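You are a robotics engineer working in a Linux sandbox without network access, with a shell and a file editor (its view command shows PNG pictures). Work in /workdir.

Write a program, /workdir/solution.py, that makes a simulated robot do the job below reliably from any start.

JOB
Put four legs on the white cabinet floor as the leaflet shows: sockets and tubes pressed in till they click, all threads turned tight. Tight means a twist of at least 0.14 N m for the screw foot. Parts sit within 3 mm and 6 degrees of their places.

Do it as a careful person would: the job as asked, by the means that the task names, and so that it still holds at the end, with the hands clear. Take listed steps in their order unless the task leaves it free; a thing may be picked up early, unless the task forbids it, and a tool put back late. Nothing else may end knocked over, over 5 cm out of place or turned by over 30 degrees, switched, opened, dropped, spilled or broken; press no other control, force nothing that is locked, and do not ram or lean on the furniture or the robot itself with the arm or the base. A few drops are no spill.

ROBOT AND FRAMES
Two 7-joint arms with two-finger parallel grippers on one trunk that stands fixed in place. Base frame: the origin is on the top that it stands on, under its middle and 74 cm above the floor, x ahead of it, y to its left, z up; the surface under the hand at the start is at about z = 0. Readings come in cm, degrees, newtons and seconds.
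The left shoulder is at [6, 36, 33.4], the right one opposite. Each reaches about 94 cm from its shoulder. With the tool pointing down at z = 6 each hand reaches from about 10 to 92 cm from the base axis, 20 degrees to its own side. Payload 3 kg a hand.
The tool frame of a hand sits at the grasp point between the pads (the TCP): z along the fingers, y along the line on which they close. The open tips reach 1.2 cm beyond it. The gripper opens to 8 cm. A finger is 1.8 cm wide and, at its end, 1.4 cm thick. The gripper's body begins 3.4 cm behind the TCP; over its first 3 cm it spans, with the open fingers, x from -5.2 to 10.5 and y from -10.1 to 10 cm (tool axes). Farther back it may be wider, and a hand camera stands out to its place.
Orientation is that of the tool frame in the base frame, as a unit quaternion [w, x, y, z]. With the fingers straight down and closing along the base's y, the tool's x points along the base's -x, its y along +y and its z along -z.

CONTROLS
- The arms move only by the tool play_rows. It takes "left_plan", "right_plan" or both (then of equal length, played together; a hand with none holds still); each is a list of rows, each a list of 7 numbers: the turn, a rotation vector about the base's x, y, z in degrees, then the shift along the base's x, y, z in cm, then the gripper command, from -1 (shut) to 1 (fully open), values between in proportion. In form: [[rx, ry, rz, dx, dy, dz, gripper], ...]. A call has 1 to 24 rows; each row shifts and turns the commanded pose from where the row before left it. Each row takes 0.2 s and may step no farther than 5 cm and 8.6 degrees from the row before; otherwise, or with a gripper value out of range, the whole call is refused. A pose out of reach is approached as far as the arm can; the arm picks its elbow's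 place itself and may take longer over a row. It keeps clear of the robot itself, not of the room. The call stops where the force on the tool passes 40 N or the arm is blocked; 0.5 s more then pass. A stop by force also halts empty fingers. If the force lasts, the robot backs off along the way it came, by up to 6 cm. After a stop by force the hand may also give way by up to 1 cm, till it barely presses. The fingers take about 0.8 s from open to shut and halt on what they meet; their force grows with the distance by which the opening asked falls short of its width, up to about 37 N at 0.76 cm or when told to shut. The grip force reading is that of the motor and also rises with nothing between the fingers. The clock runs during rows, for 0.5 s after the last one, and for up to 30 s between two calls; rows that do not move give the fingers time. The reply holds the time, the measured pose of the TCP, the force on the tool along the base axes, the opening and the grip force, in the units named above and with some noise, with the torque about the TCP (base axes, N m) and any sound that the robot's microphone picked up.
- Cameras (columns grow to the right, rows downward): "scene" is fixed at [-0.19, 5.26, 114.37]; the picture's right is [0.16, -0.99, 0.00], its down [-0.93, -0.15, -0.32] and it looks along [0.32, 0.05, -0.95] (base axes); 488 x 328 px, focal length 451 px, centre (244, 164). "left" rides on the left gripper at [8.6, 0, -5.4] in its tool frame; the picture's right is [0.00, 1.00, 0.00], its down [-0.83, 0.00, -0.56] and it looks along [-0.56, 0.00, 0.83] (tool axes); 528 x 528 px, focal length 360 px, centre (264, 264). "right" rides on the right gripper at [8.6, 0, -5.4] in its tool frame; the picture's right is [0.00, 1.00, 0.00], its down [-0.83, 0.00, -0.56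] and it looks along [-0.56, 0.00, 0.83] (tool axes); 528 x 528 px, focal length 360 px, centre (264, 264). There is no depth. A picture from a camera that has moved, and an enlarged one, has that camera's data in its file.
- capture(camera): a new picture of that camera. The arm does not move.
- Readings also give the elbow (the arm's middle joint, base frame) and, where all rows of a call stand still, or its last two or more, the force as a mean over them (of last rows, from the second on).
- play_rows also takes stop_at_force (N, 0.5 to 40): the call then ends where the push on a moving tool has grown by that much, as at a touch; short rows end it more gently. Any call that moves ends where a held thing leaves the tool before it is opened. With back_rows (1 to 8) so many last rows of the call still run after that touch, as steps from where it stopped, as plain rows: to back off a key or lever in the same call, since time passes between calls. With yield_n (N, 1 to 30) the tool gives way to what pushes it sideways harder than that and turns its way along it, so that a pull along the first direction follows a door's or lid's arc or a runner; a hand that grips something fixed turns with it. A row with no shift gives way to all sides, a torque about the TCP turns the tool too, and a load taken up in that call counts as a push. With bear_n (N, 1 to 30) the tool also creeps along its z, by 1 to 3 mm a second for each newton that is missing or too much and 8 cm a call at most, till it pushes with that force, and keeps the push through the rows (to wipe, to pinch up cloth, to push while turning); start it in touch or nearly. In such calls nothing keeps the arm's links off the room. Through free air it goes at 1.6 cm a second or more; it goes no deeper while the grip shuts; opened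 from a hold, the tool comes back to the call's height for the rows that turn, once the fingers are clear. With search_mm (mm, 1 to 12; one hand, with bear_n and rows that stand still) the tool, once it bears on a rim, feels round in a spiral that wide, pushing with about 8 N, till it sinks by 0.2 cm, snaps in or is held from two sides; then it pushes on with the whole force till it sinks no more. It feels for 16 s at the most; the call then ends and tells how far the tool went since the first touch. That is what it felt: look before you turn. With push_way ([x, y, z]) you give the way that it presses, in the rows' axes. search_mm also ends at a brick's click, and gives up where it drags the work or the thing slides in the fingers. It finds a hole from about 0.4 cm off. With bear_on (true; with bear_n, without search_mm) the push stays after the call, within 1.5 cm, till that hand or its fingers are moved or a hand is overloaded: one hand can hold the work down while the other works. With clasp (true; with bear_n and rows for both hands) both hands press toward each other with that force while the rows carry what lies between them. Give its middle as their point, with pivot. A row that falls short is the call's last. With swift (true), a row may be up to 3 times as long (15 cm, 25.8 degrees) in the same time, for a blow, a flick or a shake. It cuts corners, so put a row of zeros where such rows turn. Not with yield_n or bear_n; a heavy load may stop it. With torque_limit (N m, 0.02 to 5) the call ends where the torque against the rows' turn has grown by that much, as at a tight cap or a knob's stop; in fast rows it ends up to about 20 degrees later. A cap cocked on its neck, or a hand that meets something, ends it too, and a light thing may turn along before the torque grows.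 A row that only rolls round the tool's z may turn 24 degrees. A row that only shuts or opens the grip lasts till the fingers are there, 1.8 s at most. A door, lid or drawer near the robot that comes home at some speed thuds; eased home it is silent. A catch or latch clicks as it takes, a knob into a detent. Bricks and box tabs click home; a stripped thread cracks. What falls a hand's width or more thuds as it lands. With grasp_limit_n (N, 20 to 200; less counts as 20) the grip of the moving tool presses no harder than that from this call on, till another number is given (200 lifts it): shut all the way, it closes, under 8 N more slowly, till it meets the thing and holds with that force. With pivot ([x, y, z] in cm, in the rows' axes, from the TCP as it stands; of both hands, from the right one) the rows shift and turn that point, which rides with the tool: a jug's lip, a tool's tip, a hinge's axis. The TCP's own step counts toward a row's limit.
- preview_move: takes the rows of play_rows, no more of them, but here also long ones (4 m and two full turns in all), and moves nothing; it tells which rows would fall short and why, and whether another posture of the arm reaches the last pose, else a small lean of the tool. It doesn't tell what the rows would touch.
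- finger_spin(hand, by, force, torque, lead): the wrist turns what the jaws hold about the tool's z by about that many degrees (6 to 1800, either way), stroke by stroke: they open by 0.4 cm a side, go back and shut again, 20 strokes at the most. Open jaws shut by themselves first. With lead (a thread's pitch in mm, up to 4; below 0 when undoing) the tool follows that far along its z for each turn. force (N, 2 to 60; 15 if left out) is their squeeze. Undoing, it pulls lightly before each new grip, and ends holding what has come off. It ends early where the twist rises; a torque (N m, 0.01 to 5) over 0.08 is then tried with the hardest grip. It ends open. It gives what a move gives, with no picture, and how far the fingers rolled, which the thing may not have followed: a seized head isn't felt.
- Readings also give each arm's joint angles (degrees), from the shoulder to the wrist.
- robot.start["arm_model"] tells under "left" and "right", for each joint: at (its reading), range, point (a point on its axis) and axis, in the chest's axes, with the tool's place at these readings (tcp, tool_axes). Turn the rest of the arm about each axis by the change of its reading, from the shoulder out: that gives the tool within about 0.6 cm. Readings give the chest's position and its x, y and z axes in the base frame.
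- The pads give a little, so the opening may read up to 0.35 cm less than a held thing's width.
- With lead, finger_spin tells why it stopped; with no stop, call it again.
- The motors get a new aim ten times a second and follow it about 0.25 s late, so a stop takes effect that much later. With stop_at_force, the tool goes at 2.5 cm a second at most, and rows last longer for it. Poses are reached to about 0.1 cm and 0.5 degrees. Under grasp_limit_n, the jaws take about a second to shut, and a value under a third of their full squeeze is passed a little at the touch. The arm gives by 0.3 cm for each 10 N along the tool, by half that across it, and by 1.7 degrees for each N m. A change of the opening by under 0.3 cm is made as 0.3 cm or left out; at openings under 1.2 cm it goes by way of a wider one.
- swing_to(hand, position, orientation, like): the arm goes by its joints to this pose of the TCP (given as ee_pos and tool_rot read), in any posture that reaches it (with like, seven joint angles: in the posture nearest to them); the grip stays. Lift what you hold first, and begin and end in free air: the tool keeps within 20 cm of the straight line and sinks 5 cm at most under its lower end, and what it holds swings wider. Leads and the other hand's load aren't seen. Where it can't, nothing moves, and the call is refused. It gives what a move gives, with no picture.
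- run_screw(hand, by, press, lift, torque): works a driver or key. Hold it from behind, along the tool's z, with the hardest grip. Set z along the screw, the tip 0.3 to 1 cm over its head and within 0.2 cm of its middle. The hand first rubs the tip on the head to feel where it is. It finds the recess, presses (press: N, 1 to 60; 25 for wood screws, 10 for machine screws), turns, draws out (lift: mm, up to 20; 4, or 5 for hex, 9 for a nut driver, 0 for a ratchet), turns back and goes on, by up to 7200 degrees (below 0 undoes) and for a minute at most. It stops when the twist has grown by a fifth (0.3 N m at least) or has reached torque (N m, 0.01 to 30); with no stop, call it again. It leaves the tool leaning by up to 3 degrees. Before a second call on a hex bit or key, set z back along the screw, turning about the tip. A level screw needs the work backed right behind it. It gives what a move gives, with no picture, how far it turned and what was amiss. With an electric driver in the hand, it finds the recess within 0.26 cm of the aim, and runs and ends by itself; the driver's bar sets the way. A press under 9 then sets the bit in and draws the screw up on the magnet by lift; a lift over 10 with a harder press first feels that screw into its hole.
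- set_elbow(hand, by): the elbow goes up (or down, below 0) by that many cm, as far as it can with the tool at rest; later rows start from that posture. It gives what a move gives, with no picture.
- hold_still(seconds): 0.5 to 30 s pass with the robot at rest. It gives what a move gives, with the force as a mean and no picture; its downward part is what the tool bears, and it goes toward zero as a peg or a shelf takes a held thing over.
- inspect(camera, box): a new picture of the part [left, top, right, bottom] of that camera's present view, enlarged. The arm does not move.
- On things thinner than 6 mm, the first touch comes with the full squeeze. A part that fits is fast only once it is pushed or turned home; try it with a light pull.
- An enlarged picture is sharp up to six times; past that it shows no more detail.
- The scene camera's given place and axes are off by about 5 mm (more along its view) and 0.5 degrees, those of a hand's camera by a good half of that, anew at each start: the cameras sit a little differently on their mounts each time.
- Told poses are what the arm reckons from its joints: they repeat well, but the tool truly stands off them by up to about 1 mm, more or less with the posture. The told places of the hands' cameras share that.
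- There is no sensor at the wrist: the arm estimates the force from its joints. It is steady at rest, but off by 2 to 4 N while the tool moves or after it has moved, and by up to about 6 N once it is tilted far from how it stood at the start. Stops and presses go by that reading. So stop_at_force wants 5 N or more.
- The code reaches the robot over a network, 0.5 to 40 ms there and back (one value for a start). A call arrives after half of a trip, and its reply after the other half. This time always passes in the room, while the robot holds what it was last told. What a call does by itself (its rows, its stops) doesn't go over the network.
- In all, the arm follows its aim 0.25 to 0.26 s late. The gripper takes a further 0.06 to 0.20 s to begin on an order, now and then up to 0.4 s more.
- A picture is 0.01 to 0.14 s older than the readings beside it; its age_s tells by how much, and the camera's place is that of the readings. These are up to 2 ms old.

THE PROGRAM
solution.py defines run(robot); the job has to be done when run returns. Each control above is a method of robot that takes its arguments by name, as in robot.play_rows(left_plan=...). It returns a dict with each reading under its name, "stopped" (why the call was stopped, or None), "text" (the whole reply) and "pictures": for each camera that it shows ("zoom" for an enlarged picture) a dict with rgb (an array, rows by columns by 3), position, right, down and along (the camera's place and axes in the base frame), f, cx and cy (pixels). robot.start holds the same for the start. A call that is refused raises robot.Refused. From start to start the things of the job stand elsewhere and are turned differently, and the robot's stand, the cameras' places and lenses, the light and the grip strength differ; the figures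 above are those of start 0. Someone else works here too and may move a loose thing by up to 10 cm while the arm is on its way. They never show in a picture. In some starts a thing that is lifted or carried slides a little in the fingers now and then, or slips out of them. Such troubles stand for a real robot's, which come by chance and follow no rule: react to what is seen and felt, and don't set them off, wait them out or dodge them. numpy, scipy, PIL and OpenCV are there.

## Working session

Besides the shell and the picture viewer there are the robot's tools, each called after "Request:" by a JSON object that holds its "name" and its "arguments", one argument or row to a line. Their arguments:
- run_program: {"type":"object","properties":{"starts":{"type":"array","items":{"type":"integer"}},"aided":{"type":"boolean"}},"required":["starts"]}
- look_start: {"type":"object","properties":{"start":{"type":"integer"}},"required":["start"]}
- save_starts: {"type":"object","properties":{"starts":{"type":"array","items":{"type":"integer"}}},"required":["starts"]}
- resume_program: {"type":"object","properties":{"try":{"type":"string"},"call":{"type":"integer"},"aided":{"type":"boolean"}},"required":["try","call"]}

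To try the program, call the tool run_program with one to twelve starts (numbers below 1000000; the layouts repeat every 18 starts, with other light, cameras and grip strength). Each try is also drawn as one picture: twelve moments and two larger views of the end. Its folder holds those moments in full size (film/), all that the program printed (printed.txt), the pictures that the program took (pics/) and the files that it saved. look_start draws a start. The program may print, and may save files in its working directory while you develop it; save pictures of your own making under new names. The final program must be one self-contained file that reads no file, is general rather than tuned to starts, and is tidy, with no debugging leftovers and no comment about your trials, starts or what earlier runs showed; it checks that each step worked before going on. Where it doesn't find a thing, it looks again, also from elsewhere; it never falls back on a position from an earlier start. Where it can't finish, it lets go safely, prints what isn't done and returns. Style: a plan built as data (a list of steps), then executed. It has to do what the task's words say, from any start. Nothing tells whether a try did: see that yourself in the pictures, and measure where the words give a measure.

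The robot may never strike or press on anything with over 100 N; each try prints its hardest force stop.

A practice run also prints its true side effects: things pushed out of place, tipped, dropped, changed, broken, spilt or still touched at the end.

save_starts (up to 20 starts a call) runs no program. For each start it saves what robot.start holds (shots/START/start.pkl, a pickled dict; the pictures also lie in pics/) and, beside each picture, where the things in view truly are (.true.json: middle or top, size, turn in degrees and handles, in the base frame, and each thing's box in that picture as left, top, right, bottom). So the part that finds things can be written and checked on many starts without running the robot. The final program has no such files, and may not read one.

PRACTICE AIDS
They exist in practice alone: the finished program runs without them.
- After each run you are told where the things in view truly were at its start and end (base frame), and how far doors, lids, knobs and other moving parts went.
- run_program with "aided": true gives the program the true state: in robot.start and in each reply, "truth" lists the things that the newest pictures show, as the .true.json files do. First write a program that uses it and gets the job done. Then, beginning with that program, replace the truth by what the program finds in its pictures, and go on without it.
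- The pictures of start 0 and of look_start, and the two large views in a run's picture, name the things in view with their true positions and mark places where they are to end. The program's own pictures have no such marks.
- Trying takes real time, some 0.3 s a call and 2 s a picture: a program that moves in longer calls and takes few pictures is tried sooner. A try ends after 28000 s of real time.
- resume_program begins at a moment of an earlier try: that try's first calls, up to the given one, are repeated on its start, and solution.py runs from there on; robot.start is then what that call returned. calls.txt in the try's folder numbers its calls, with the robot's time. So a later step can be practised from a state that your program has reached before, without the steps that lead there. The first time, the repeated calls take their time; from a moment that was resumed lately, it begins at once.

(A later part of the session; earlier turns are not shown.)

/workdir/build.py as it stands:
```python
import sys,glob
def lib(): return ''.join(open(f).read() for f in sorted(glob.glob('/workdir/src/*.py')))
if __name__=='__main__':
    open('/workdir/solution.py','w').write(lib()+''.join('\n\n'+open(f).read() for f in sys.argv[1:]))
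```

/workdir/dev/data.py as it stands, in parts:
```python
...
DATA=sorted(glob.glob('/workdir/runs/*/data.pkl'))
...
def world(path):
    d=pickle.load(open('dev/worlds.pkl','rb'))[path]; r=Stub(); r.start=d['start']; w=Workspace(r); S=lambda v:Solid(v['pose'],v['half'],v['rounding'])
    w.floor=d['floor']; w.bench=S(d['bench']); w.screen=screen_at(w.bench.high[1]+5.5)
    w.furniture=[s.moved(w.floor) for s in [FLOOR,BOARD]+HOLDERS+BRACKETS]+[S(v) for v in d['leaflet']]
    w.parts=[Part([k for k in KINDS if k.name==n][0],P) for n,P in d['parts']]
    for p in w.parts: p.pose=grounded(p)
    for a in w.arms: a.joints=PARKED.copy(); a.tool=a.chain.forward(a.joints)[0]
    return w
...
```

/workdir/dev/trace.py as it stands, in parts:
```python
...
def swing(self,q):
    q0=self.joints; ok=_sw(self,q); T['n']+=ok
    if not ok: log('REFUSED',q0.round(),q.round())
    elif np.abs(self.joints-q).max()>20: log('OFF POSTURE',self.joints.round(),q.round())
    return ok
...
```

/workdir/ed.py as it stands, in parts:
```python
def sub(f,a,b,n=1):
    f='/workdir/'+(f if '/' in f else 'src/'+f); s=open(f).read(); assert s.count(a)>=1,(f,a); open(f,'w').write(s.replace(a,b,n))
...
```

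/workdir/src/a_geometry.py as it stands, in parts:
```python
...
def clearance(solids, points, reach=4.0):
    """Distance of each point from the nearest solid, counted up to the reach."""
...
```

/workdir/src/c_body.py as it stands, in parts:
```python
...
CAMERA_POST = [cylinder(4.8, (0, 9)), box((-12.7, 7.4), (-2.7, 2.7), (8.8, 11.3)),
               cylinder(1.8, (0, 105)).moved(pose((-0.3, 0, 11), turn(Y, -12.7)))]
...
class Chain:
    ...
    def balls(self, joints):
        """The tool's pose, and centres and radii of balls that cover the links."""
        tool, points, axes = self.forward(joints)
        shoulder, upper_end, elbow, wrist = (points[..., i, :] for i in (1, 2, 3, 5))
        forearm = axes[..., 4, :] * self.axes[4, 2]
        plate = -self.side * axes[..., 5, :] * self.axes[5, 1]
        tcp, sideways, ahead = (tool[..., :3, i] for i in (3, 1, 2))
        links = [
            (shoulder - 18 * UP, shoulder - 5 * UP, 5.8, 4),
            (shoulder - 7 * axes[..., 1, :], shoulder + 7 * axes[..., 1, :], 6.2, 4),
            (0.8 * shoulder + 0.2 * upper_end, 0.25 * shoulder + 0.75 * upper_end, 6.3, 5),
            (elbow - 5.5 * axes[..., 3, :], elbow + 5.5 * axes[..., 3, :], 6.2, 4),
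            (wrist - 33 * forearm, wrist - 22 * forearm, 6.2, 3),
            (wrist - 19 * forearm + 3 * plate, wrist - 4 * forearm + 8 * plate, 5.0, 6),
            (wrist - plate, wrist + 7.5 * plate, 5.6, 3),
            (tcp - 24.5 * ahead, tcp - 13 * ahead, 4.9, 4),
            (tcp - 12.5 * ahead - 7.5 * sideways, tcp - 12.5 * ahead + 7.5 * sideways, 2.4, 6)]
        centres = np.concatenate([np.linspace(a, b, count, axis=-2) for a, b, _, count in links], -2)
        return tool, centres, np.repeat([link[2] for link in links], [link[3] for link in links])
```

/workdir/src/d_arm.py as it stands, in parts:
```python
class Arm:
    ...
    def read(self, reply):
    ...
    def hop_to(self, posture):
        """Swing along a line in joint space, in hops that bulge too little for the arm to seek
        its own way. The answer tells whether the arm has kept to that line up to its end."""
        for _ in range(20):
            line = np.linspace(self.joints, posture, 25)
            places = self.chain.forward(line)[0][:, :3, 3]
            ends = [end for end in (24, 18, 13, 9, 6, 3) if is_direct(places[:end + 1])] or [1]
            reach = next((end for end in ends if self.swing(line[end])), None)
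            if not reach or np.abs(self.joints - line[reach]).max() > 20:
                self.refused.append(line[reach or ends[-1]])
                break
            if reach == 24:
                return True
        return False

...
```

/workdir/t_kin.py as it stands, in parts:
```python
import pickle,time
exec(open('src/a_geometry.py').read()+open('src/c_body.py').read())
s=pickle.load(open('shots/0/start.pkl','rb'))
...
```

```bash
cd /workdir && cat src/i*.py src/j*.py
```

```text
# --------------------------------------------------------------------------------------------
# Taking a part and putting it down
# --------------------------------------------------------------------------------------------

AWKWARD = 9.0       # a grasp that costs more is weighed against laying the part down anew
DOUBTFUL = 13.0     # one that costs still more, against a skewed grasp and against a shove
DETOUR = 5.0        # what it costs if the part has to be taken up once more
SKEWS = (-40, -20, 20, 40)


def choose_grasp(space, parts, kind, places):
    """The best way to bring one of some parts to its place, or else into the open, or None."""
    def straight(arm, part):
        return part.kind is kind and plan_grasp(space, arm, part, places)

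    def aside(arm, part, skews=(0,)):
        return plan_grasp(space, arm, part, *resting_places(space, arm, part), skews, False)

    def askew(arm, part):
        return part.kind is TUBE and aside(arm, part, SKEWS)

    best = None
    for plan, good_enough in ((straight, AWKWARD), (aside, DOUBTFUL), (askew, DOUBTFUL),
                              (functools.partial(plan_shove, space), np.inf)):
        grasps = [best, *itertools.starmap(plan, itertools.product(space.arms, parts))]
        best = min(filter(None, grasps), default=None,
                   key=lambda grasp: grasp.cost + DETOUR * (not grasp.fitting))
        if best and best.cost < good_enough:
            break
    return best


def next_grasp(space, kind, places):
    """A grasp on what lies on the place, else on a part of the kind, else on what hems one in."""
    def within(gap, where, shape):
        points = place_points(where, shape.points)
        return [part for part in space.loose() if clearance(part.solids(), points).min() < gap]

    spare = len(LEG_PLACES) - sum(part.fitted and part.kind is kind for part in space.parts)
    wanted = sorted(space.loose([kind]), key=lambda part: -part.quality)[:spare]
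    if not wanted:
        raise Setback(f'no {kind.name} was found')
    first = within(1.0, places[0], kind) or wanted
    for parts in (first, within(3.5, first[0].pose, first[0].kind)):
        grasp = choose_grasp(space, parts, kind, places)
        if grasp:
            return grasp
    raise Setback(f'no {kind.name} lies so that it can be grasped')


def reach_for(space, kind, places):
    """Choose a part, make sure of how it lies, and bring an open hand before it."""
    grasp = next_grasp(space, kind, places)
    part, views = grasp.part, look_closely(space, grasp.arm, grasp.part)
    recognise(space, part, views)
    for _ in range(3):
        grasp = choose_grasp(space, [part], kind, places)
        if not grasp:
            break
        space.travel(grasp.arm, grasp.posture)
        grasp.arm.open_to(8)
        views = views[-2:] + [take_view(space, grasp.arm)]
        if recognise(space, part, views):
            return grasp
    raise Setback(f'no grasp was found for the {part.kind.name} as it lies')


def shove(space, grasp):
    """Push a part into the open with shut fingers, and see where it has gone."""
    arm, start = grasp.arm, grasp.part.pose @ grasp.tool
    space.misses.append(start)
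    arm.open_to(0)
    if not arm.move(start, stop_at_force=10):
        arm.move(shifted(start, grasp.stroke), pace=0.3, stop_at_force=10)
    arm.move(backed_off(arm.tool, STAND_OFF))
    arm.open_to(8)
    survey(space)


def draw_back(arm, opening):
    """Open the fingers and draw them back along themselves."""
    arm.open_to(opening)
    arm.load = None
    arm.move(backed_off(arm.tool, STAND_OFF))


def pick_up(space, grasp):
    arm, part = grasp.arm, grasp.part
    goal = part.pose @ grasp.tool
    arm.move(backed_off(goal, STAND_OFF - 1))
    arm.open_to(grasp.opening)
    if not arm.move(goal, stop_at_force=10):
        arm.settle_at(goal, within=0.08)
    if arm.is_at(goal, 0.5):
        arm.open_to(0)
    if abs(arm.opening - grasp.width) > 0.45:
        space.misses.append(goal)
        draw_back(arm, grasp.opening)
        raise Setback(f'the fingers did not close on the {part.kind.name} as planned')
    arm.load, arm.hold, arm.gripped = part, grasp.hold, grasp.hold
    arm.move(shifted(arm.tool, LIFT * UP), stop_at_force=20)
    if arm.opening < EMPTY_OPENING:
        space.misses.append(goal)
    arm.check_load()


def carry(space, arm, targets, costs=0.0):
    """Bring the load above the best of some poses, and give that pose."""
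    for _ in range(4):
        found = plan_release(space, arm, arm.load, arm.hold, arm.opening, targets, costs)
        if not found:
            break
        space.travel(arm, found[2])
        if look_at_load(space, arm) < 0.7:
            return found[1]
    raise Setback(f'the {arm.load.kind.name} cannot be put down as it is held')


def holding_at(arm, target, height):
    """The tool's pose that has the load some cm above a pose."""
    return shifted(target, height * UP) @ np.linalg.inv(arm.hold)


def lay_aside(space, arm):
    """Lay the load down where there is room all round it."""
    target = carry(space, arm, *resting_places(space, arm, arm.load))
    arm.move(holding_at(arm, target, 1.5))
    arm.move(holding_at(arm, target, -0.3), pace=0.2, stop_at_force=5)
    arm.check_load()
    draw_back(arm, arm.opening + LET_GO)


# --------------------------------------------------------------------------------------------
# Fitting a part
# --------------------------------------------------------------------------------------------

def offsets_from(places, where):
    """How far a pose is aside of a place and above it, and turned against the nearest one."""
    shift = where[:3, 3] - places[0, :3, 3]
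    turned = np.linalg.norm(difference(places, where)[1], axis=1).min()
    return np.linalg.norm(shift[:2]), shift[2], tilt_of(where) if len(places) > 2 else turned


def stands_in(places, part):
    """Whether a part has gone into its place, be it fast or not."""
    _, above, turned = offsets_from(places, part.pose)
    aside = np.linalg.norm((part.tip - places[0, :3, 3])[:2])
    return aside < 0.6 and -0.6 < above < 0.7 * part.kind.entry and turned < 14


def clicked(arm):
    return any('snap' in sound or 'click' in sound for sound in arm.sounds)


def push_in(arm, places, target):
    """Lower the load, feel for the hole if it meets a rim, and push it straight in."""
    part, kind = arm.load, arm.load.kind
    arm.move(holding_at(arm, target, kind.loose - 0.3), pace=0.25, stop_at_force=6)
    arm.check_load()
    if offsets_from(places, part.pose)[1] > 0.55 * kind.entry:
        arm.play(np.zeros((3, 6)), bear_n=10, search_mm=4, push_way=[0, 0, -1])
        arm.check_load()
    # A tilted part would bind, so it is set upright over the spot that its tip has found.
    found = shifted(target, (part.tip - target[:3, 3]) * [1, 1, 0])
    arm.move(holding_at(arm, found, offsets_from(places, part.pose)[1]))
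    if stands_in(places, part):
        arm.move(holding_at(arm, found, kind.loose - 1.3), pace=0.12, stop_at_force=kind.push)
    arm.check_load()


def put_in(space, arm, places):
    """Put the load into its place, and push it home if it will go.

    What has gone in part of the way is let go: if it binds, a pull would lift the floor.
    """
    part, kind = arm.load, arm.load.kind
    for _ in range(3):
        target = carry(space, arm, places)
        for _ in range(3):
            arm.move(holding_at(arm, target, kind.entry + 0.7))
            if look_at_load(space, arm) < 0.2:
                break
        arm.settle_at(holding_at(arm, target, kind.entry + 0.5))
        arm.sounds.clear()
        push_in(arm, places, target)
        part.fitted = kind is not FOOT and clicked(arm)
        if not part.fitted:
            look_at_load(space, arm)
        if part.fitted or stands_in(places, part):
            draw_back(arm, arm.opening + LET_GO)
            part.pose = shifted(target, 0 if part.fitted else kind.loose * UP)
            return part
        arm.move(shifted(arm.tool, (kind.entry + 2) * UP))
        arm.check_load()
    raise Setback(f'the {kind.name} did not go into its place')


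def stand_over(space, part, places):
    """Bring a hand, fingers down, above a part that stands in its place, and look at it."""
    top = places[0, :3, 3] + (part.kind.loose + part.kind.points[:, 2].max()) * UP
    tools = pose(top + (STAND_OFF - 1) * UP, tool_rotation(SPINS[::3]))
    for arm in sorted(space.arms, key=lambda arm: -arm.chain.side * top[1]):
        found = space.best_posture(arm, tools, onward=[shifted(tools, -STAND_OFF * UP)])
        if found:
            break
    else:
        raise Setback(f'no hand can be brought over the {part.kind.name}')
    space.travel(arm, found[2][0])
    arm.open_to(8)
    check_in_place(space, part, places, [take_view(space, arm)])
    return arm


def upright(tool):
    """The nearest rotation to the tool's that has the fingers straight down."""
    return frame_from(-UP, tool[:3, 0])[:, [1, 2, 0]]


def check_in_place(space, part, places, views):
    part.pose, part.quality = fit(part, views, space.things(but=part), STANDING_DOUBT, by_colour=0)
    if part.quality < BORNE_OUT or not stands_in(places, part):
        raise Setback(f'the {part.kind.name} was not seen standing in its place')


def press_home(space, part, places):
    """Press on a part's rim with the fingertips, harder each time, till it clicks."""
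    arm = stand_over(space, part, places)
    radius, rim = part.kind.mouths[0]
    above = pose(places[0, :3, 3] + (rim + 3.5) * UP, upright(arm.tool))
    arm.open_to(2 * radius - 0.7)
    arm.sounds.clear()
    for pace in (0.12, 0.25, 0.4):
        arm.settle_at(above, within=0.08)
        arm.move(shifted(above, -3 * UP), pace=0.3, stop_at_force=6)
        arm.move(shifted(arm.tool, -2.4 * UP), pace=pace, stop_at_force=40)
        arm.move(above)
        if clicked(arm):
            break
    arm.move(shifted(above, 4 * UP))
    if not clicked(arm):
        raise Setback(f'the {part.kind.name} did not click')
    part.pose, part.fitted = nearest_place(places, part), True


def nearest_place(places, part):
    return places[np.argmin(np.linalg.norm(difference(places, part.pose)[1], axis=1))]


def screw_tight(space, part, places):
    """Turn a foot down by its head till the twist rises, and see that it is right down.

    The elbow wanders as the wrist works, so the arm takes its stand anew between rounds.
    """
    width, _, head, _ = part.kind.grips[0]
    for _ in range(5):
        arm = stand_over(space, part, places)
        above = np.clip(offsets_from(places, part.pose)[1], 0, part.kind.loose)
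        goal = pose(places[0, :3, 3] + (head + PAD_MIDDLE + above) * UP, upright(arm.tool))
        arm.open_to(width + 2)
        if not arm.move(goal, stop_at_force=10):
            arm.settle_at(goal)
        tight = arm.is_at(goal) and 'rose to the torque' in arm.call(
            'finger_spin', hand=arm.name, by=540, lead=10 * THREAD_PITCH, torque=TIGHTENING_TORQUE)['text']
        part.pose = shifted(part.pose, np.clip((arm.tool - goal)[2, 3], -above, 0) * UP)
        draw_back(arm, width + 2.5)
        if tight:
            break
    check_in_place(space, part, places, [take_view(space, arm)])
    if not tight or offsets_from(places, part.pose)[1] > 0.45:
        raise Setback('the foot has not been turned right down and tight')
    part.pose, part.fitted = nearest_place(places, part), True


def fit_part(space, kind, leg, fasten):
    """Bring a part of some kind to a leg, unless one stands there already, and make it fast."""
    places = homes(space, kind, leg)
    part = next((part for part in space.loose([kind]) if stands_in(places, part)), None)
    for _ in range(0 if part else 6):
        grasp = reach_for(space, kind, places)
        if grasp.stroke is not None:
            shove(space, grasp)
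            continue
        pick_up(space, grasp)
        if grasp.fitting:
            part = put_in(space, grasp.arm, places)
            break
        lay_aside(space, grasp.arm)
    if not part:
        raise Setback(f'no {kind.name} came to lie so that it can be fitted')
    if not part.fitted:
        fasten(space, part, places)


# --------------------------------------------------------------------------------------------
# The plan
# --------------------------------------------------------------------------------------------

SIGHT_DOUBT = 0.15


def check_legs(space):
    """Look at each leg from two sides and measure how its parts sit."""
    for name, leg in LEGS.items():
        parts = [part for part in space.parts
                 if part.fitted and stands_in(homes(space, part.kind, leg), part)]
        arm = space.arms[int(leg[1] < 0)]
        views = look_closely(space, arm, parts[1])
        for part in parts:
            where, quality = fit(part, views, space.things(but=part), STANDING_DOUBT, by_colour=0)
            aside, above, turned = offsets_from(homes(space, part.kind, leg), where)
            if quality < BORNE_OUT or max(aside, abs(above)) > 0.3 + SIGHT_DOUBT or turned > 6:
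                raise Setback(f'the {part.kind.name} of the {name} leg was not seen to sit right')


def free_hands(space):
    """Lay down whatever a hand holds; where there is no better place, right below it."""
    for arm in space.arms:
        try:
            if arm.load:
                lay_aside(space, arm)
        except Setback:
            if arm.load:
                arm.move(shifted(arm.tool, -arm.tool[2, 3] * UP), stop_at_force=6)
                draw_back(arm, arm.opening + LET_GO)


def withdraw(space):
    free_hands(space)
    for arm in sorted(space.arms, key=lambda arm: -np.abs(arm.joints - PARKED).max()):
        space.park(arm)


@dataclass
class Step:
    name: str
    action: object
    arguments: tuple = ()


PLAN = [
    Step('find the cabinet floor and the parts', take_bearings),
    *(Step(f'press in the {name} socket', fit_part, (SOCKET, leg, press_home)) for name, leg in LEGS.items()),
    *(Step(f'press in the {name} tube', fit_part, (TUBE, leg, press_home)) for name, leg in LEGS.items()),
    *(Step(f'screw in the {name} foot', fit_part, (FOOT, leg, screw_tight)) for name, leg in LEGS.items()),
    Step('check the legs', check_legs),
]
ATTEMPTS = 7


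def carry_out(space, step):
    """Try a step till it has worked; after a setback, begin with empty hands and a fresh look."""
    for attempt in range(ATTEMPTS):
        try:
            if attempt and space.parts:
                free_hands(space)
                survey(space)
            step.action(space, *step.arguments)
            return True
        except Setback as setback:
            print(f'Setback in "{step.name}": {setback}.')
    return False


def run(robot):
    space, to_do = Workspace(robot), list(PLAN)
    while to_do and carry_out(space, to_do[0]):
        to_do.pop(0)
    not_done = [step.name for step in to_do]
    try:
        withdraw(space)
    except Setback as setback:
        not_done.append(f'draw the arms back ({setback})')
    print(f'Not done: {"; ".join(not_done)}.' if not_done else 'All four legs are fitted and tight.')
```

```bash
cd /workdir && grep -h -B3 -A2 "OFF POSTURE" runs/031_start12[12]/log.txt | cut -c1-200 | head -60; grep -c "OFF POSTURE" runs/0{24,27,31}*/log.txt | grep -v ":0"; cat t_dry.py; cat t_why.py; cat t_reach.py
```

```text
 782.1    check_in_place -> ([79], 'foot [41.18 -9.61 11.76] t2 q0.89', array([0.13, 0.04, 2.05]), 'err [-0.02 -0.11  0.06] tilt 2.1/0') (0.0s cpu)
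 782.1  fit_part ======== foot [ 7.5 11.5  0. ] call 420
 782.1    next_grasp -> right foot [ 46.79 -22.66   3.74] t2 q0.66 fit c0.8 w5.1 z1.5 s0.0 p0 slant2 o7.3 (2.4s cpu)
 782.1    OFF POSTURE [ 20.   0.   7. 140. -16.  57.   5.] [ -2.   0.  29. 140. -16.  57.   5.]
 782.1    OFF POSTURE [ 20.   0.   7. 140. -16.  57.   5.] [ -2.   0.  29. 140. -16.  57.   5.]
 782.1    OFF POSTURE [ 20.   0.   7. 140. -16.  57.   5.] [ -2.   0.  29. 140. -16.  57.   5.]
 782.1    OFF POSTURE [ 20.   0.   7. 140. -16.  57.   5.] [ -2.   0.  29. 140. -16.  57.   5.]
 782.1    SETBACK in reach_for : the right arm refused the ways that were planned view 79 call 424
 782.1  survey 
--
 969.5    spin left [ 34.  11.  11. 137.  -3.  32. -88.] 14.2 ['fingers rolled: 540.0']
 977.7    check_in_place -> ([127], 'foot [41.16  0.47 12.49] t2 q0.86', array([0.04, 0.77, 1.53]), 'err [-0.04 -0.03 -0.01] tilt 1.5/0') (0.0s cpu)
1026.9    spin left [ 34.  11.  11. 138.  -4.  32. -87.] 13.85 ['fingers rolled: 540.0']
1031.2    OFF POSTURE [ 56.   2. -11. 136.   0.  42. -90.] [ 78.   2. -33. 136.   2.  42. -91.]
1031.2    OFF POSTURE [ 56.   2. -11. 136.   0.  42. -90.] [ 78.   2. -33. 136.   2.  42. -91.]
1031.2    OFF POSTURE [ 56.   2. -11. 136.   0.  42. -90.] [ 78.   2. -33. 136.   2.  42. -91.]
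1031.2    OFF POSTURE [ 56.   2. -11. 136.   0.  42. -90.] [ 78.   2. -33. 136.   2.  42. -91.]
1031.2    SETBACK in screw_tight : the left arm refused the ways that were planned view 127 call 601
1031.2  survey 
runs/024_start0/log.txt:1
runs/024_start2/log.txt:2
runs/027_start12/log.txt:1
runs/031_start110/log.txt:1
runs/031_start121/log.txt:4
runs/031_start122/log.txt:4
import build; exec(build.lib()); exec(open('dev/data.py').read())
N=dict(hops=0,ease=0)
def swing(self,q):
    self.trail.append(self.joints); N['hops']+=1; setq(self,q); return True
def setq(a,q):
    a.joints=q; a.tool=a.chain.forward(q)[0]
    if a.load: a.load.pose=a.tool@a.hold
def move(self,goal,**k):
    if sys._getframe(1).f_code.co_name=='ease': N['ease']+=1
    path,miss=self.chain.follow(self.joints[None],goal[None]); setq(self,path[0,-1])
def open_to(self,wd): self.opening=wd
Arm.swing=swing; Arm.move=move; Arm.open_to=open_to
class V: pass
def take_view(space,arm): v=V(); v.eye=(arm.tool@CAMERA_MOUNT)[:3,3]; return v
def recognise(*a): return True
def look_at_load(*a): return 0
def check_in_place(*a): pass
def pick_up(space,g):
    a=g.arm; a.move(g.part.pose@g.tool); a.opening=g.width; a.load,a.hold=g.part,g.hold; a.move(shifted(a.tool,LIFT*UP))
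    if g.cost>7 or not g.fitting: print('   ',g.part.kind.name,g.part.middle.round(),g.arm.name,gdesc(g),'' if g.fitting else 'ASIDE',flush=True)
    N['cost']=N.get('cost',0)+g.cost
def put_in(space,arm,places):
    part=arm.load; t=carry(space,arm,places); arm.move(holding_at(arm,t,0)); draw_back(arm,arm.opening+LET_GO); part.pose=t; part.fitted=part.kind is not FOOT; return part
def fasten(space,part,places):
    a=stand_over(space,part,places); part.fitted=True; N['screw']=N.get('screw','')+a.name[0]
def shove(space,g):
    print('    SHOVE',g.part.kind.name,g.part.middle.round(),g.arm.name,'cost',round(g.cost,1),g.stroke.round(1),flush=True)
    a=g.arm; s=g.part.pose@g.tool; a.move(s); a.move(shifted(s,g.stroke)); a.move(backed_off(a.tool,STAND_OFF)); g.part.pose=shifted(g.part.pose,g.stroke)
_cg=choose_grasp
def choose_grasp(space,parts,kind,places):
    g=_cg(space,parts,kind,places)
    if g and g.stroke is not None:
        for a in space.arms:
            for p in parts:
                h=plan_grasp(space,a,p,*resting_places(space,a,p),SKEWS,False)
                print('      alt',a.name,h and (round(h.cost,1),gdesc(h)))
    return g
for i in sys.argv[1:]:
    path=DATA[int(i)]; w=world(path); print(i,path[-18:-9],w.floor[:2,3].round(),flush=True); t0=time.time(); N.clear(); N.update(hops=0,ease=0)
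    try:
        for a in w.arms: n=len(sweep(w,a)); N['views']=N.get('views',0)+n
        for kind in KINDS:
            for leg in LEGS.values():
                for attempt in range(3):
                    try: fit_part(w,kind,leg,fasten); break
                    except Setback as e: print('   SETBACK',kind.name,leg,e); free_hands(w)
        for name,leg in LEGS.items(): look_closely(w,w.arms[int(leg[1]<0)],[p for p in w.parts if p.kind is TUBE and stands_in(homes(w,TUBE,leg),p)][0])
        withdraw(w)
    except Setback as e: print('   FAIL',e)
    print('   ',{k:round(v,1) if not isinstance(v,str) else v for k,v in N.items()},'%.0fs'%(time.time()-t0),flush=True)
exec(open('dev/replay.py').read())
NAMES=['links-obst','links-bases','hand-own','hand-obase','links-oarm','hand-oarm','hand-limb','wrist-trunk','links-post','hand-post']
def terms(self,arm,joints,other_joints=PARKED):
    other = self.other(arm)
    tool, centres, radii = arm.chain.balls(joints)
    hand, other_arm = place_points(tool, HAND_OUTLINE), other.bulk(other_joints)
    (links, sizes), (wrist, girths), trunk, limb = ((centres[..., span, :], radii[span]) for span in (Chain.MOVING, Chain.WRIST, Chain.TRUNK, Chain.LIMB))
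    gaps = [clearance(self.obstacles(), links, reach=10) - sizes - 1, clearance(arm.base + other.base, links, reach=12) - sizes - 3.2,
            clearance(arm.base, hand, reach=6) - 3, clearance(other.base, hand, reach=7) - 4.4, ball_gaps(links, *other_arm) - sizes - 3.2,
            ball_gaps(hand, *other_arm) - 4.6, ball_gaps(hand, *limb) - 4, ball_gaps(wrist, *trunk) - girths - 3.2,
            clearance(CAMERA_POST, links, reach=12) - sizes - 3.3, clearance(CAMERA_POST, hand, reach=6) - 3]
    return np.stack([g.min(-1) for g in gaps],-1)
def why(w,part,top=8):
    part.pose=spun_level(part); grips,holds,widths,costs,rows=grips_on(part.kind)
    ok=np.flatnonzero(grips[:,:3,2]@part.pose[2,:3]<-0.2); tools=part.pose@grips[ok]
    ac=approach_cost(w.obstacles(),tools,widths[ok]+1); f=np.isfinite(ac); ok,tools,ac=ok[f],tools[f],ac[f]
    print(len(ok),'grips with room')
    for arm in w.arms:
        q,wh=arm.chain.postures(tools,16.); t=terms(w,arm,q); room=t[:,:8].min(1); st=w.strain(arm,q)
        score=np.minimum(room,0.5)*4-st-costs[ok][wh]-ac[wh]; seen=set()
        for i in np.argsort(-score):
            if wh[i] in seen: continue
            seen.add(wh[i]); g=Grasp(arm,part,grips[ok[wh[i]]],holds[ok[wh[i]]],0,0,None,costs[ok[wh[i]]]+ac[wh[i]],0)
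            print(arm.name,gdesc(g),'strain %.1f'%st[i],q[i].round().astype(int).tolist(),{NAMES[j]:round(float(t[i,j]),1) for j in np.argsort(t[i])[:3]})
            if len(seen)>=top: break
if __name__=='__main__':
    r=Run(sys.argv[1]); w=r.space(int(sys.argv[2])); part=min(w.loose([TUBE]),key=lambda p:p.middle[0]); part.pose=grounded(part); print(part.middle)
    why(w,part)
    print(ways_into_the_open(w,part))
"""t_reach.py KIND TILT N [seed] [touch] : how often is a part that landed at random graspable"""
import build,sys; exec(build.lib()); exec(open('dev/data.py').read())
def land(w,kind,tilt,rng,touch):
    while True:
        R=turn(UP,rng.uniform(0,360))@turn(X,float(tilt))
        xy=np.array([rng.uniform(8,68),rng.uniform(-55,55),0])
        low=(kind.points@R[2]).min()
        for h in (0,1.5,3.3):
            P=pose(xy+(h-low+0.02)*UP,R)
            S=lambda P:np.concatenate([place_points(P,kind.points),place_points(P,kind.points*[1,1,.33]),place_points(P,kind.points*[1,1,-.33])])
            obs=w.obstacles()
            if clearance(obs,S(P)).min()>0 and clearance([TABLE]+w.furniture[:2],xy[None]+h*UP).min()<0.05: break
        else: continue
        if touch:
            d=np.cross(R[:,2],UP)*rng.choice([-1,1]) if kind is TUBE and tilt==90 else turn(UP,rng.uniform(0,360))[:,0]
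            for s in range(int(touch/0.2)):
                Q=shifted(P,0.2*d)
                if h and clearance([TABLE]+w.furniture[:2],Q[None,:3,3]*[1,1,0]+h*UP).min()>0.05:
                    Q=shifted(Q,2.2*d); h2=1.5 if clearance(w.furniture[:2],Q[None,:3,3]*[1,1,0]+1.5*UP).min()<0.05 else 0
                    Q=shifted(Q,(h2-h)*UP)
                    if clearance(obs,S(Q)).min()>0: h=h2
                    else: break
                if clearance(obs,S(Q)).min()<=0: break
                P=Q
        if w.bench.distance(P[:3,3]*[1,1,0]-20*UP)<-2: return Part(kind,P,quality=1)
def setup(i,kind,rng):
    w=world(DATA[i%8]); n=rng.integers(0,4)
    order=list(KINDS); k=order.index(kind); keep=[p for p in w.parts if order.index(p.kind)>k]
    w.parts=keep+[Part(q,homes(w,q,leg)[0],True) for q in order[:k+1] for j,leg in enumerate(LEG_PLACES) if q is not kind or j<n]
    return w,homes(w,kind,LEG_PLACES[n])
def case(name,tilt,i,seed,touch):
    kind=[k for k in KINDS if k.name==name][0]; rng=np.random.default_rng([seed,i]); w,places=setup(i,kind,rng); p=land(w,kind,tilt,rng,touch); w.parts.append(p)
    return w,p,places
if __name__=='__main__':
    name,tilt,N=sys.argv[1],int(sys.argv[2]),int(sys.argv[3]); seed=int(sys.argv[4]); touch=float(sys.argv[5]); bad=0
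    for i in (range(N) if N else map(int,sys.argv[6].split(","))):
        w,p,places=case(name,tilt,i,seed,touch); t0=time.time()
        m=p.middle.copy(); out=[]
        for n in range(4):
            g=choose_grasp(w,[p],p.kind,places)
            if not g or g.stroke is None: break
            out.append('SHOVE c%.1f %s %s'%(g.cost,g.stroke[:2],g.posture.round())); p.pose=shifted(p.pose,g.stroke)
        bad+=not g or g.stroke is not None
        if not g or out or g.cost>13 or len(sys.argv)>6: print(i,m,'axis',p.pose[:3,2],'floor',w.floor[:2,3].round(),out,g and g.stroke is None and (g.arm.name,g.fitting,float(g.width),gdesc(g),g.posture.round().tolist()),'%.0fs'%(time.time()-t0),flush=True)
    print(name,tilt,'ungraspable',bad,'of',N)
```

```bash
cd /workdir && grep -h "OFF POSTURE" runs/0{24,27,31}*/log.txt | cut -c1-200 | sort -u; cat ed.py; cat dev/data.py; cat dev/replay.py; cat mkresume.py; cat dev/body_rest.py
```

```text
 457.5    OFF POSTURE [  69.  -63.  -51.  157. -103.  -24.  101.] [ 31. -72.  -2. 166.  96.  41. -54.]
 552.8    OFF POSTURE [115. -54.  45. 139. -30. 110.  48.] [ 87. -86.  54. 142. -11.  96.  19.]
 561.2    OFF POSTURE [ -30.    0.   -8.  153. -135.  -28.  105.] [ -68.    1.   31.  153. -136.  -28.  106.]
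 621.5    OFF POSTURE [ 30.   2.  15. 136.  -1.  42.   1.] [ 51.   2.  -5. 136.   0.  42.   0.]
 631.6    OFF POSTURE [-134.  -46.   46.  117.  -71.  133.  116.] [ 23. -65. -54. 116.  81. 150.  -7.]
 782.1    OFF POSTURE [ 20.   0.   7. 140. -16.  57.   5.] [ -2.   0.  29. 140. -16.  57.   5.]
1031.2    OFF POSTURE [ 56.   2. -11. 136.   0.  42. -90.] [ 78.   2. -33. 136.   2.  42. -91.]
def sub(f,a,b,n=1):
    f='/workdir/'+(f if '/' in f else 'src/'+f); s=open(f).read(); assert s.count(a)>=1,(f,a); open(f,'w').write(s.replace(a,b,n))
def between(f,a,b,new):
    f='/workdir/'+(f if '/' in f else 'src/'+f); s=open(f).read(); i=s.index(a); j=s.index(b,i) if b else len(s); open(f,'w').write(s[:i]+new+s[j:])
import pickle, glob, time, sys
from PIL import Image
class Stub:
    class Refused(Exception): pass
def load(path):
    d=pickle.load(open(path,'rb')); r=Stub(); r.start=d['start']; w=Workspace(r); views=[]
    for e in d['log']:
        for a,q,T,o in zip(w.arms,e['joints'],e['tools'],e['openings']): a.joints,a.tool,a.opening=q,T,o
        a=w.arms[e['arm']=='right']; p=dict(e['picture']); p['rgb']=cv2.imdecode(p['rgb'],1)
        v=View(p,a,w.other(a)); v.e=e; v.tag=e['tag']; views.append(v)
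    return w,views
def truths(views,name=None):
    out=[]
    for v in views:
        for t in v.e['truth'] or []:
            if (name in t['name'] if name else t['name'].split()[-1] in('socket','tube','foot')) and all(np.linalg.norm(np.subtract(t['centre'],u['centre']))>1.5 for u in out): out.append(t)
    return out
def save(ims,cols,name='pics/m1.png'):
    ims=[np.clip(i,0,255).astype(np.uint8) for i in ims]; ims=[i if i.ndim==3 else np.dstack([i]*3) for i in ims]
    while len(ims)%cols: ims.append(ims[0]*0)
    Image.fromarray(np.vstack([np.hstack(ims[i:i+cols]) for i in range(0,len(ims),cols)])).save(name)
DATA=sorted(glob.glob('/workdir/runs/*/data.pkl'))
np.set_printoptions(suppress=True,precision=2,linewidth=170)
def prep(path,close=True):
    w,views=load(path)
    sv=[v for v in views if v.tag!='close']
    fl=find_floor(views[0]); fl,err=calibrate(sv,fl); w.floor=fl
    for arm in w.arms: arm.white=white_of([v for v in sv if v.arm is arm],fl)
    t0=time.time()
    for v in sv: v.rate_pixels(fl)
    t1=time.time(); w.leaflet=find_leaflet(sv,fl); t2=time.time()
    for v in sv: v.rate_pixels(fl,leaflet=w.leaflet)
    w.bench=find_bench(sv,fl)
    for v in (views if close else sv): v.rate_pixels(fl,w.bench,w.leaflet)
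    w.furniture=[s.moved(fl) for s in [FLOOR,BOARD]+HOLDERS+BRACKETS]+w.leaflet; w.screen=screen_at(w.bench.high[1]+5.5)
    w.times=(t1-t0,t2-t1)
    return w,views
def terr(p,ts):
    t=min(ts,key=lambda t:np.linalg.norm(p.middle-t['centre']))
    return t,p.middle-t['centre'],tilt_of(p.pose)-t['tilt']
def draw(v,p,occ=(),size=None,z=3):
    c=v.project(p.middle); h=size or int(6.5*v.focal/np.linalg.norm(v.eye-p.middle)); z=330/(2*h)
    M=np.array([[z,0,165-z*c[0]],[0,z,165-z*c[1]]]); im=cv2.warpAffine(255*np.clip(v.rgb/255,0,1)**0.6,M,(330,330),flags=cv2.INTER_CUBIC)
    o=Outline(p,v,list(occ))
    if len(o.points):
        px=v.project(place_points(p.pose,o.points))*z+M[:,2]
        for q,out in zip(px,o.outer): cv2.circle(im,tuple(np.round(q*8).astype(int)),8,(255,0,0) if out else (0,255,255),-1,shift=3)
    return im
def world(path):
    d=pickle.load(open('dev/worlds.pkl','rb'))[path]; r=Stub(); r.start=d['start']; w=Workspace(r); S=lambda v:Solid(v['pose'],v['half'],v['rounding'])
    w.floor=d['floor']; w.bench=S(d['bench']); w.screen=screen_at(w.bench.high[1]+5.5)
    w.furniture=[s.moved(w.floor) for s in [FLOOR,BOARD]+HOLDERS+BRACKETS]+[S(v) for v in d['leaflet']]
    w.parts=[Part([k for k in KINDS if k.name==n][0],P) for n,P in d['parts']]
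    for p in w.parts: p.pose=grounded(p)
    for a in w.arms: a.joints=PARKED.copy(); a.tool=a.chain.forward(a.joints)[0]
    return w
def gdesc(g):
    if not g: return '-'
    T=g.part.pose@g.tool; G=np.linalg.inv(g.hold); k=np.hypot(*G[:2,3])/max(np.hypot(*G[:2,2]),1e-6) if np.hypot(*G[:2,2])>0.01 else .3
    return 'c%.1f z%.1f s%.1f p%d slant%d o%.1f'%(g.cost,G[2,3]+k*G[2,2],k-.3,round(angle_between(G[:3,2],-UP)*np.sign(G[2,0]+1e-6)),round(angle_between(T[:3,2],-UP)),g.opening)
import build,sys,pickle,glob,time,json; exec(build.lib()); exec(open('/workdir/dev/data.py').read())
class Run:
    def __init__(s,name):
        s.path=sorted(glob.glob('/workdir/runs/*'+name))[-1]; s.d=pickle.load(open(s.path+'/trace.pkl','rb')); s.views=s.d['views']
        s.pics=[f for f in sorted(glob.glob(s.path+'/pics/*.png'),key=lambda f:int(f.split('/')[-1].split('_')[0])) if not f.split('/')[-1].startswith('000_')][-len(s.views):]
    def space(s,k):
        st=s.views[k]['state']; r=Stub(); r.start=s.d['start']; w=Workspace(r); S=lambda v:v and Solid(*v)
        w.floor=st['floor']; w.bench=S(st['bench']); w.screen=S(st['screen']); w.furniture=[S(v) for v in st['furniture']]; w.leaflet=[S(v) for v in st['leaflet']]; w.misses=list(st['misses'])
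        w.parts=[Part([q for q in KINDS if q.name==n][0],P.copy(),f,q) for n,P,f,q in st['parts']]
        for a,e in zip(w.arms,st['arms']):
            for key in('joints','tool','opening','camera_error','white','hold','grip'): setattr(a,key,e[key])
            a.load=None if e['load'] is None else w.parts[e['load']]
        for a,e in zip(w.arms,st['arms']): a.gripped=e.get('gripped',e['hold'])
        return w
    def view(s,k,w=None,like=None):
        own=s.space(k); e=s.views[k]; a=own.arms[e['arm']=='right']; p=dict(e['pic']); p['rgb']=np.asarray(Image.open(s.pics[k]).convert('RGB'))
        v=View(p,a,own.other(a)); v.k=k; v.e=e; w=w or own; v.arm=w.arms[e['arm']=='right']
        if v.arm.white is not None: v.rate_pixels(w.floor,w.bench,w.leaflet)
        return w,v
    def truth(s,k,p):
        ts=[t for t in s.views[k]['truth'] if t['name'].endswith(p.kind.name)]
        return min(ts,key=lambda t:np.linalg.norm(p.middle-t['centre'])) if ts else None
def overlay(v,p,occ=(),crop=(84,168,444,528),z=1.4):
    im=255*np.clip(v.rgb/255,0,1)**0.6; M=np.array([[z,0,-z*crop[0]],[0,z,-z*crop[1]]]); im=cv2.warpAffine(im,M,(int(z*(crop[2]-crop[0])),int(z*(crop[3]-crop[1]))),flags=cv2.INTER_CUBIC)
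    o=Outline(p,v,list(occ))
    for q,out in zip(v.project(place_points(p.pose,o.points))*z+M[:,2],o.outer): cv2.circle(im,tuple(np.round(q*8).astype(int)),10,(255,0,0) if out else (0,255,255),-1,shift=3)
    cv2.putText(im,'v%d'%v.k,(4,16),0,0.6,(255,255,0),2)
    return im
"""mkresume.py body.py RUN:VIEW ... : solution.py that restores the state at a view and runs body(space)"""
import sys,pickle,base64,build,glob
body=sys.argv[1]; states=[]
for a in sys.argv[2:]:
    run,k=a.split(':'); d=pickle.load(open(sorted(glob.glob('runs/*'+run))[-1]+'/trace.pkl','rb')); v=d['views'][int(k)]
    states.append(dict(start={a:d['start'][a] for a in('arm_model','chest position')},state=v['state'],t=v['t'])); print(run,'resume at call',v['n'],'t',v['t'])
blob=base64.b64encode(pickle.dumps(states)).decode()
src=build.lib()+'\nimport pickle,base64\nSTATES=pickle.loads(base64.b64decode(%r))\n'%blob+open('dev/resume.py').read()+open(body).read()+'''
def run(robot):
    body(restore(robot))
'''+open('dev/trace.py').read()
open('solution.py','w').write(src)
def body(space):
    "the rest of the present kind's steps"
    done=sum(p.fitted for p in space.parts); steps=PLAN[1+done:1+(done//4+1)*4]
    survey(space)
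    for step in steps:
        if not carry_out(space,step): print('FAILED',step.name); break
    withdraw(space)
```

```bash
cd /workdir && python - <<'E'
from ed import *
sub('d_arm.py',"""            if not reach or np.abs(self.joints - line[reach]).max() > 20:
""","""            if not reach or self.chain.apart(self.joints, line[reach]) > 9:
""")
sub('c_body.py',"""        return tool, centres, np.repeat([link[2] for link in links], [link[3] for link in links])

""","""        return tool, centres, np.repeat([link[2] for link in links], [link[3] for link in links])

    def apart(self, joints, other_joints):
        \"\"\"How far the links stand from each other in two postures, at the most.\"\"\"
        return np.linalg.norm(self.balls(joints)[1] - self.balls(other_joints)[1], axis=1).max()
""")
sub('./dev/trace.py',"elif np.abs(self.joints-q).max()>20:","elif self.chain.apart(self.joints,q)>9:")
sub('./t_why.py',"clearance(CAMERA_POST, links, reach=12) - sizes - 3.3, clearance(CAMERA_POST, hand, reach=6) - 3]","clearance(CAMERA_POST, links, reach=12) - sizes - 2, clearance(CAMERA_POST, hand, reach=6) - 0]")
sub('./t_why.py',"room=t[:,:8].min(1)","room=t.min(1)")
E
cat > t.py <<'E'
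import build; exec(build.lib()); exec(open('dev/data.py').read())
w=world(DATA[0])
for a,b in [([69,-63,-51,157,-103,-24,101],[31,-72,-2,166,96,41,-54]),([115,-54,45,139,-30,110,48],[87,-86,54,142,-11,96,19]),([-30,0,-8,153,-135,-28,105],[-68,1,31,153,-136,-28,106]),([20,0,7,140,-16,57,5],[-2,0,29,140,-16,57,5])]:
    print([round(x.chain.apart(np.array(a,float),np.array(b,float)),1) for x in w.arms])
E
export OMP_NUM_THREADS=1; python t.py; python t_why.py 031_start110 62; (python t_dry.py 0 1 2 3 > a.txt 2>&1 &) ; timeout 550 python t_dry.py 5 4 6 7 > b.txt 2>&1; cat a.txt b.txt
```

```text
[np.float64(27.1), np.float64(27.1)]
[np.float64(22.6), np.float64(22.6)]
[np.float64(4.6), np.float64(4.6)]
[np.float64(2.7), np.float64(2.7)]
[  2.08 -22.7    1.67]
107 grips with room
left c3.1 z3.1 s0.5 p90 slant15 o0.0 strain 0.0 [50, 44, 38, 125, -31, 19, 37] {'links-oarm': -0.9, 'links-post': -0.5, 'hand-obase': -0.1}
left c1.3 z3.1 s0.0 p-60 slant30 o0.0 strain 0.1 [69, 37, 21, 122, -113, 20, -59] {'hand-obase': -1.4, 'links-post': -0.6, 'links-obst': 0.4}
left c2.8 z3.1 s0.5 p-60 slant30 o0.0 strain 0.1 [70, 36, 21, 123, -112, 20, -59] {'hand-obase': -1.2, 'links-post': -0.8, 'links-obst': 0.2}
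left c3.7 z2.0 s0.5 p75 slant21 o0.0 strain 0.0 [64, 40, 19, 125, -61, -1, 69] {'links-post': -1.0, 'hand-obase': -0.3, 'links-obst': -0.0}
left c4.8 z3.1 s0.5 p-60 slant33 o0.0 strain 0.8 [51, 44, 36, 121, -135, 16, -43] {'links-post': -0.6, 'hand-obase': -0.4, 'links-obst': 0.4}
left c3.9 z3.1 s0.5 p75 slant21 o0.0 strain 0.0 [46, 47, 37, 124, -86, 11, 85] {'links-post': -1.1, 'links-obst': -0.1, 'hand-obase': 0.7}
left c3.6 z1.0 s0.5 p75 slant21 o0.0 strain 0.0 [61, 42, 23, 123, -63, 2, 69] {'hand-obase': -1.2, 'links-post': -0.9, 'links-obst': 0.1}
left c1.0 z3.1 s0.0 p90 slant0 o0.0 strain 0.0 [79, 36, 14, 122, -20, 25, 37] {'links-oarm': -1.9, 'links-post': -1.8, 'hand-obase': -1.1}
right c0.9 z2.0 s0.0 p75 slant15 o0.0 strain 2.6 [130, 28, -35, 159, -133, -17, -59] {'hand-own': 0.4, 'links-post': 0.8, 'links-obst': 1.8}
right c1.0 z3.1 s0.0 p90 slant0 o0.0 strain 2.7 [77, 16, 10, 167, -143, 4, -59] {'hand-own': 0.3, 'links-bases': 1.7, 'wrist-trunk': 1.9}
right c2.4 z2.0 s0.5 p75 slant15 o0.0 strain 2.8 [133, 28, -38, 159, -133, -19, -59] {'hand-own': 0.6, 'links-post': 1.0, 'links-obst': 2.0}
right c1.1 z3.1 s0.0 p75 slant15 o0.0 strain 2.7 [133, 29, -37, 158, -132, -19, -59] {'links-post': 0.1, 'links-obst': 1.1, 'hand-own': 1.4}
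right c3.1 z3.1 s0.5 p90 slant15 o0.0 strain 2.3 [42, 25, 22, 166, -135, -2, -91] {'hand-own': 1.3, 'wrist-trunk': 1.7, 'links-bases': 2.5}
right c2.5 z3.1 s0.5 p90 slant0 o0.0 strain 2.8 [80, 15, 8, 167, -142, 3, -59] {'hand-own': 0.4, 'links-bases': 1.9, 'wrist-trunk': 2.0}
right c2.6 z3.1 s0.5 p75 slant15 o0.0 strain 2.9 [136, 29, -40, 158, -132, -21, -59] {'links-post': 0.4, 'links-obst': 1.4, 'hand-own': 1.6}
right c2.9 z2.0 s0.5 p90 slant15 o0.0 strain 2.5 [38, 25, 23, 167, -137, -1, -91] {'hand-own': 0.2, 'wrist-trunk': 0.7, 'links-bases': 1.6}
(array([[ 1.  ,  0.  ,  0.  ],
       [ 0.97,  0.26,  0.  ],
       [ 0.87,  0.5 ,  0.  ],
       [ 0.71,  0.71,  0.  ],
       [ 0.5 ,  0.87,  0.  ],
       [ 0.26,  0.97,  0.  ],
       [ 0.  ,  1.  ,  0.  ],
       [-0.26,  0.97,  0.  ],
       [-0.5 ,  0.87,  0.  ],
       [-0.71,  0.71,  0.  ],
       [-0.87,  0.5 ,  0.  ],
       [-0.97,  0.26,  0.  ]]), array([ 8.47,  7.3 ,  6.58,  5.95,  5.42,  5.54,  5.82,  5.77,  7.74, 10.88, 13.59, 15.68]), np.float64(0.0))
0 0_start12 [34. 12.]
    socket [ 14. -20.   9.] left c10.0 z0.5 s1.7 p90 slant21 o5.2 ASIDE
    socket [60. 59.  9.] left c7.3 z1.4 s0.5 p-90 slant14 o6.1 ASIDE
    socket [60. 53.  9.] left c6.7 z1.4 s0.5 p75 slant29 o6.1 ASIDE
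    tube [38. 41. 10.] left c11.4 z1.0 s0.5 p75 slant33 o4.4 
    tube [40. -8. 10.] left c12.4 z2.0 s0.9 p60 slant31 o4.4 ASIDE
    {'hops': 137, 'ease': 0, 'views': 12, 'cost': np.float64(73.1), 'screw': 'llrl'} 50s
1 0_start13 [34.  2.]
    socket [ 21. -35.  11.] left c12.2 z1.8 s0.5 p-45 slant22 o6.1 
    tube [42. 24. 11.] right c8.2 z3.1 s0.5 p90 slant30 o5.6 
    foot [31. 56.  9.] left c7.3 z-1.4 s-0.0 p-120 slant59 o4.2 ASIDE
    {'hops': 119, 'ease': 0, 'views': 12, 'cost': np.float64(49.8), 'screw': 'rllr'} 45s
2 0_start14 [34. 12.]
    tube [28. 69.  9.] left c11.0 z-3.2 s0.5 p120 slant41 o4.0 ASIDE
    {'hops': 127, 'ease': 0, 'views': 12, 'cost': np.float64(38.4), 'screw': 'llrl'} 42s
3 0_start15 [34. 12.]
    tube [34. 69.  9.] left c7.7 z2.0 s0.5 p75 slant33 o4.4 
    tube [ 40. -18.  10.] left c10.7 z2.0 s0.5 p90 slant1 o4.4 
    tube [44. 42. 10.] left c7.4 z-1.0 s0.0 p-90 slant180 o4.4 ASIDE
    {'hops': 126, 'ease': 0, 'views': 12, 'cost': np.float64(49.1), 'screw': 'llrl'} 45s
5 20_start2 [29.  2.]
    tube [ 38. -31.  10.] left c6.4 z-3.2 s0.0 p-90 slant178 o5.2 ASIDE
    tube [16. 48.  9.] left c11.6 z3.1 s0.5 p-45 slant122 o5.3 ASIDE
    tube [  1. -23.   9.] left c13.4 z2.0 s0.5 p75 slant35 o5.3 ASIDE
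    tube [60. 38.  8.] left c7.4 z3.1 s0.0 p75 slant15 o5.6 
    {'hops': 161, 'ease': 0, 'views': 12, 'cost': np.float64(72.2), 'screw': 'rlrr'} 71s
4 0_start17 [34. 12.]
    tube [34. -8. 10.] right c7.8 z1.0 s0.0 p90 slant2 o4.4 ASIDE
    foot [62. 45.  9.] left c7.5 z-1.4 s-0.0 p-120 slant60 o4.2 ASIDE
    {'hops': 125, 'ease': 0, 'views': 12, 'cost': np.float64(44.1), 'screw': 'llrl'} 43s
6 20_start7 [34. -8.]
      alt left None
      alt right (np.float64(22.5), 'c22.5 z-3.2 s0.5 p75 slant21 o4.8')
      alt left None
      alt right (np.float64(22.5), 'c22.5 z-3.2 s0.5 p75 slant21 o4.8')
    SHOVE tube [ 26. -27.   3.] left cost 10.9 [7. 0. 0.]
    tube [ 33. -27.  10.] left c8.8 z1.0 s0.5 p90 slant30 o4.4 ASIDE
    {'hops': 119, 'ease': 0, 'views': 12, 'cost': np.float64(40.0), 'screw': 'rlll'} 55s
7 20_start9 [34.  2.]
    tube [42. 33. 10.] right c7.8 z1.0 s0.5 p75 slant34 o4.4 
    foot [ 54. -53.   9.] right c6.8 z-1.4 s-0.0 p-120 slant58 o4.2 ASIDE
    {'hops': 124, 'ease': 0, 'views': 12, 'cost': np.float64(42.0), 'screw': 'rllr'} 40s
```

```bash
cd /workdir && python build.py dev/trace.py && python -c "import ast;ast.parse(open('solution.py').read())"
```

```text
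(no output)
```

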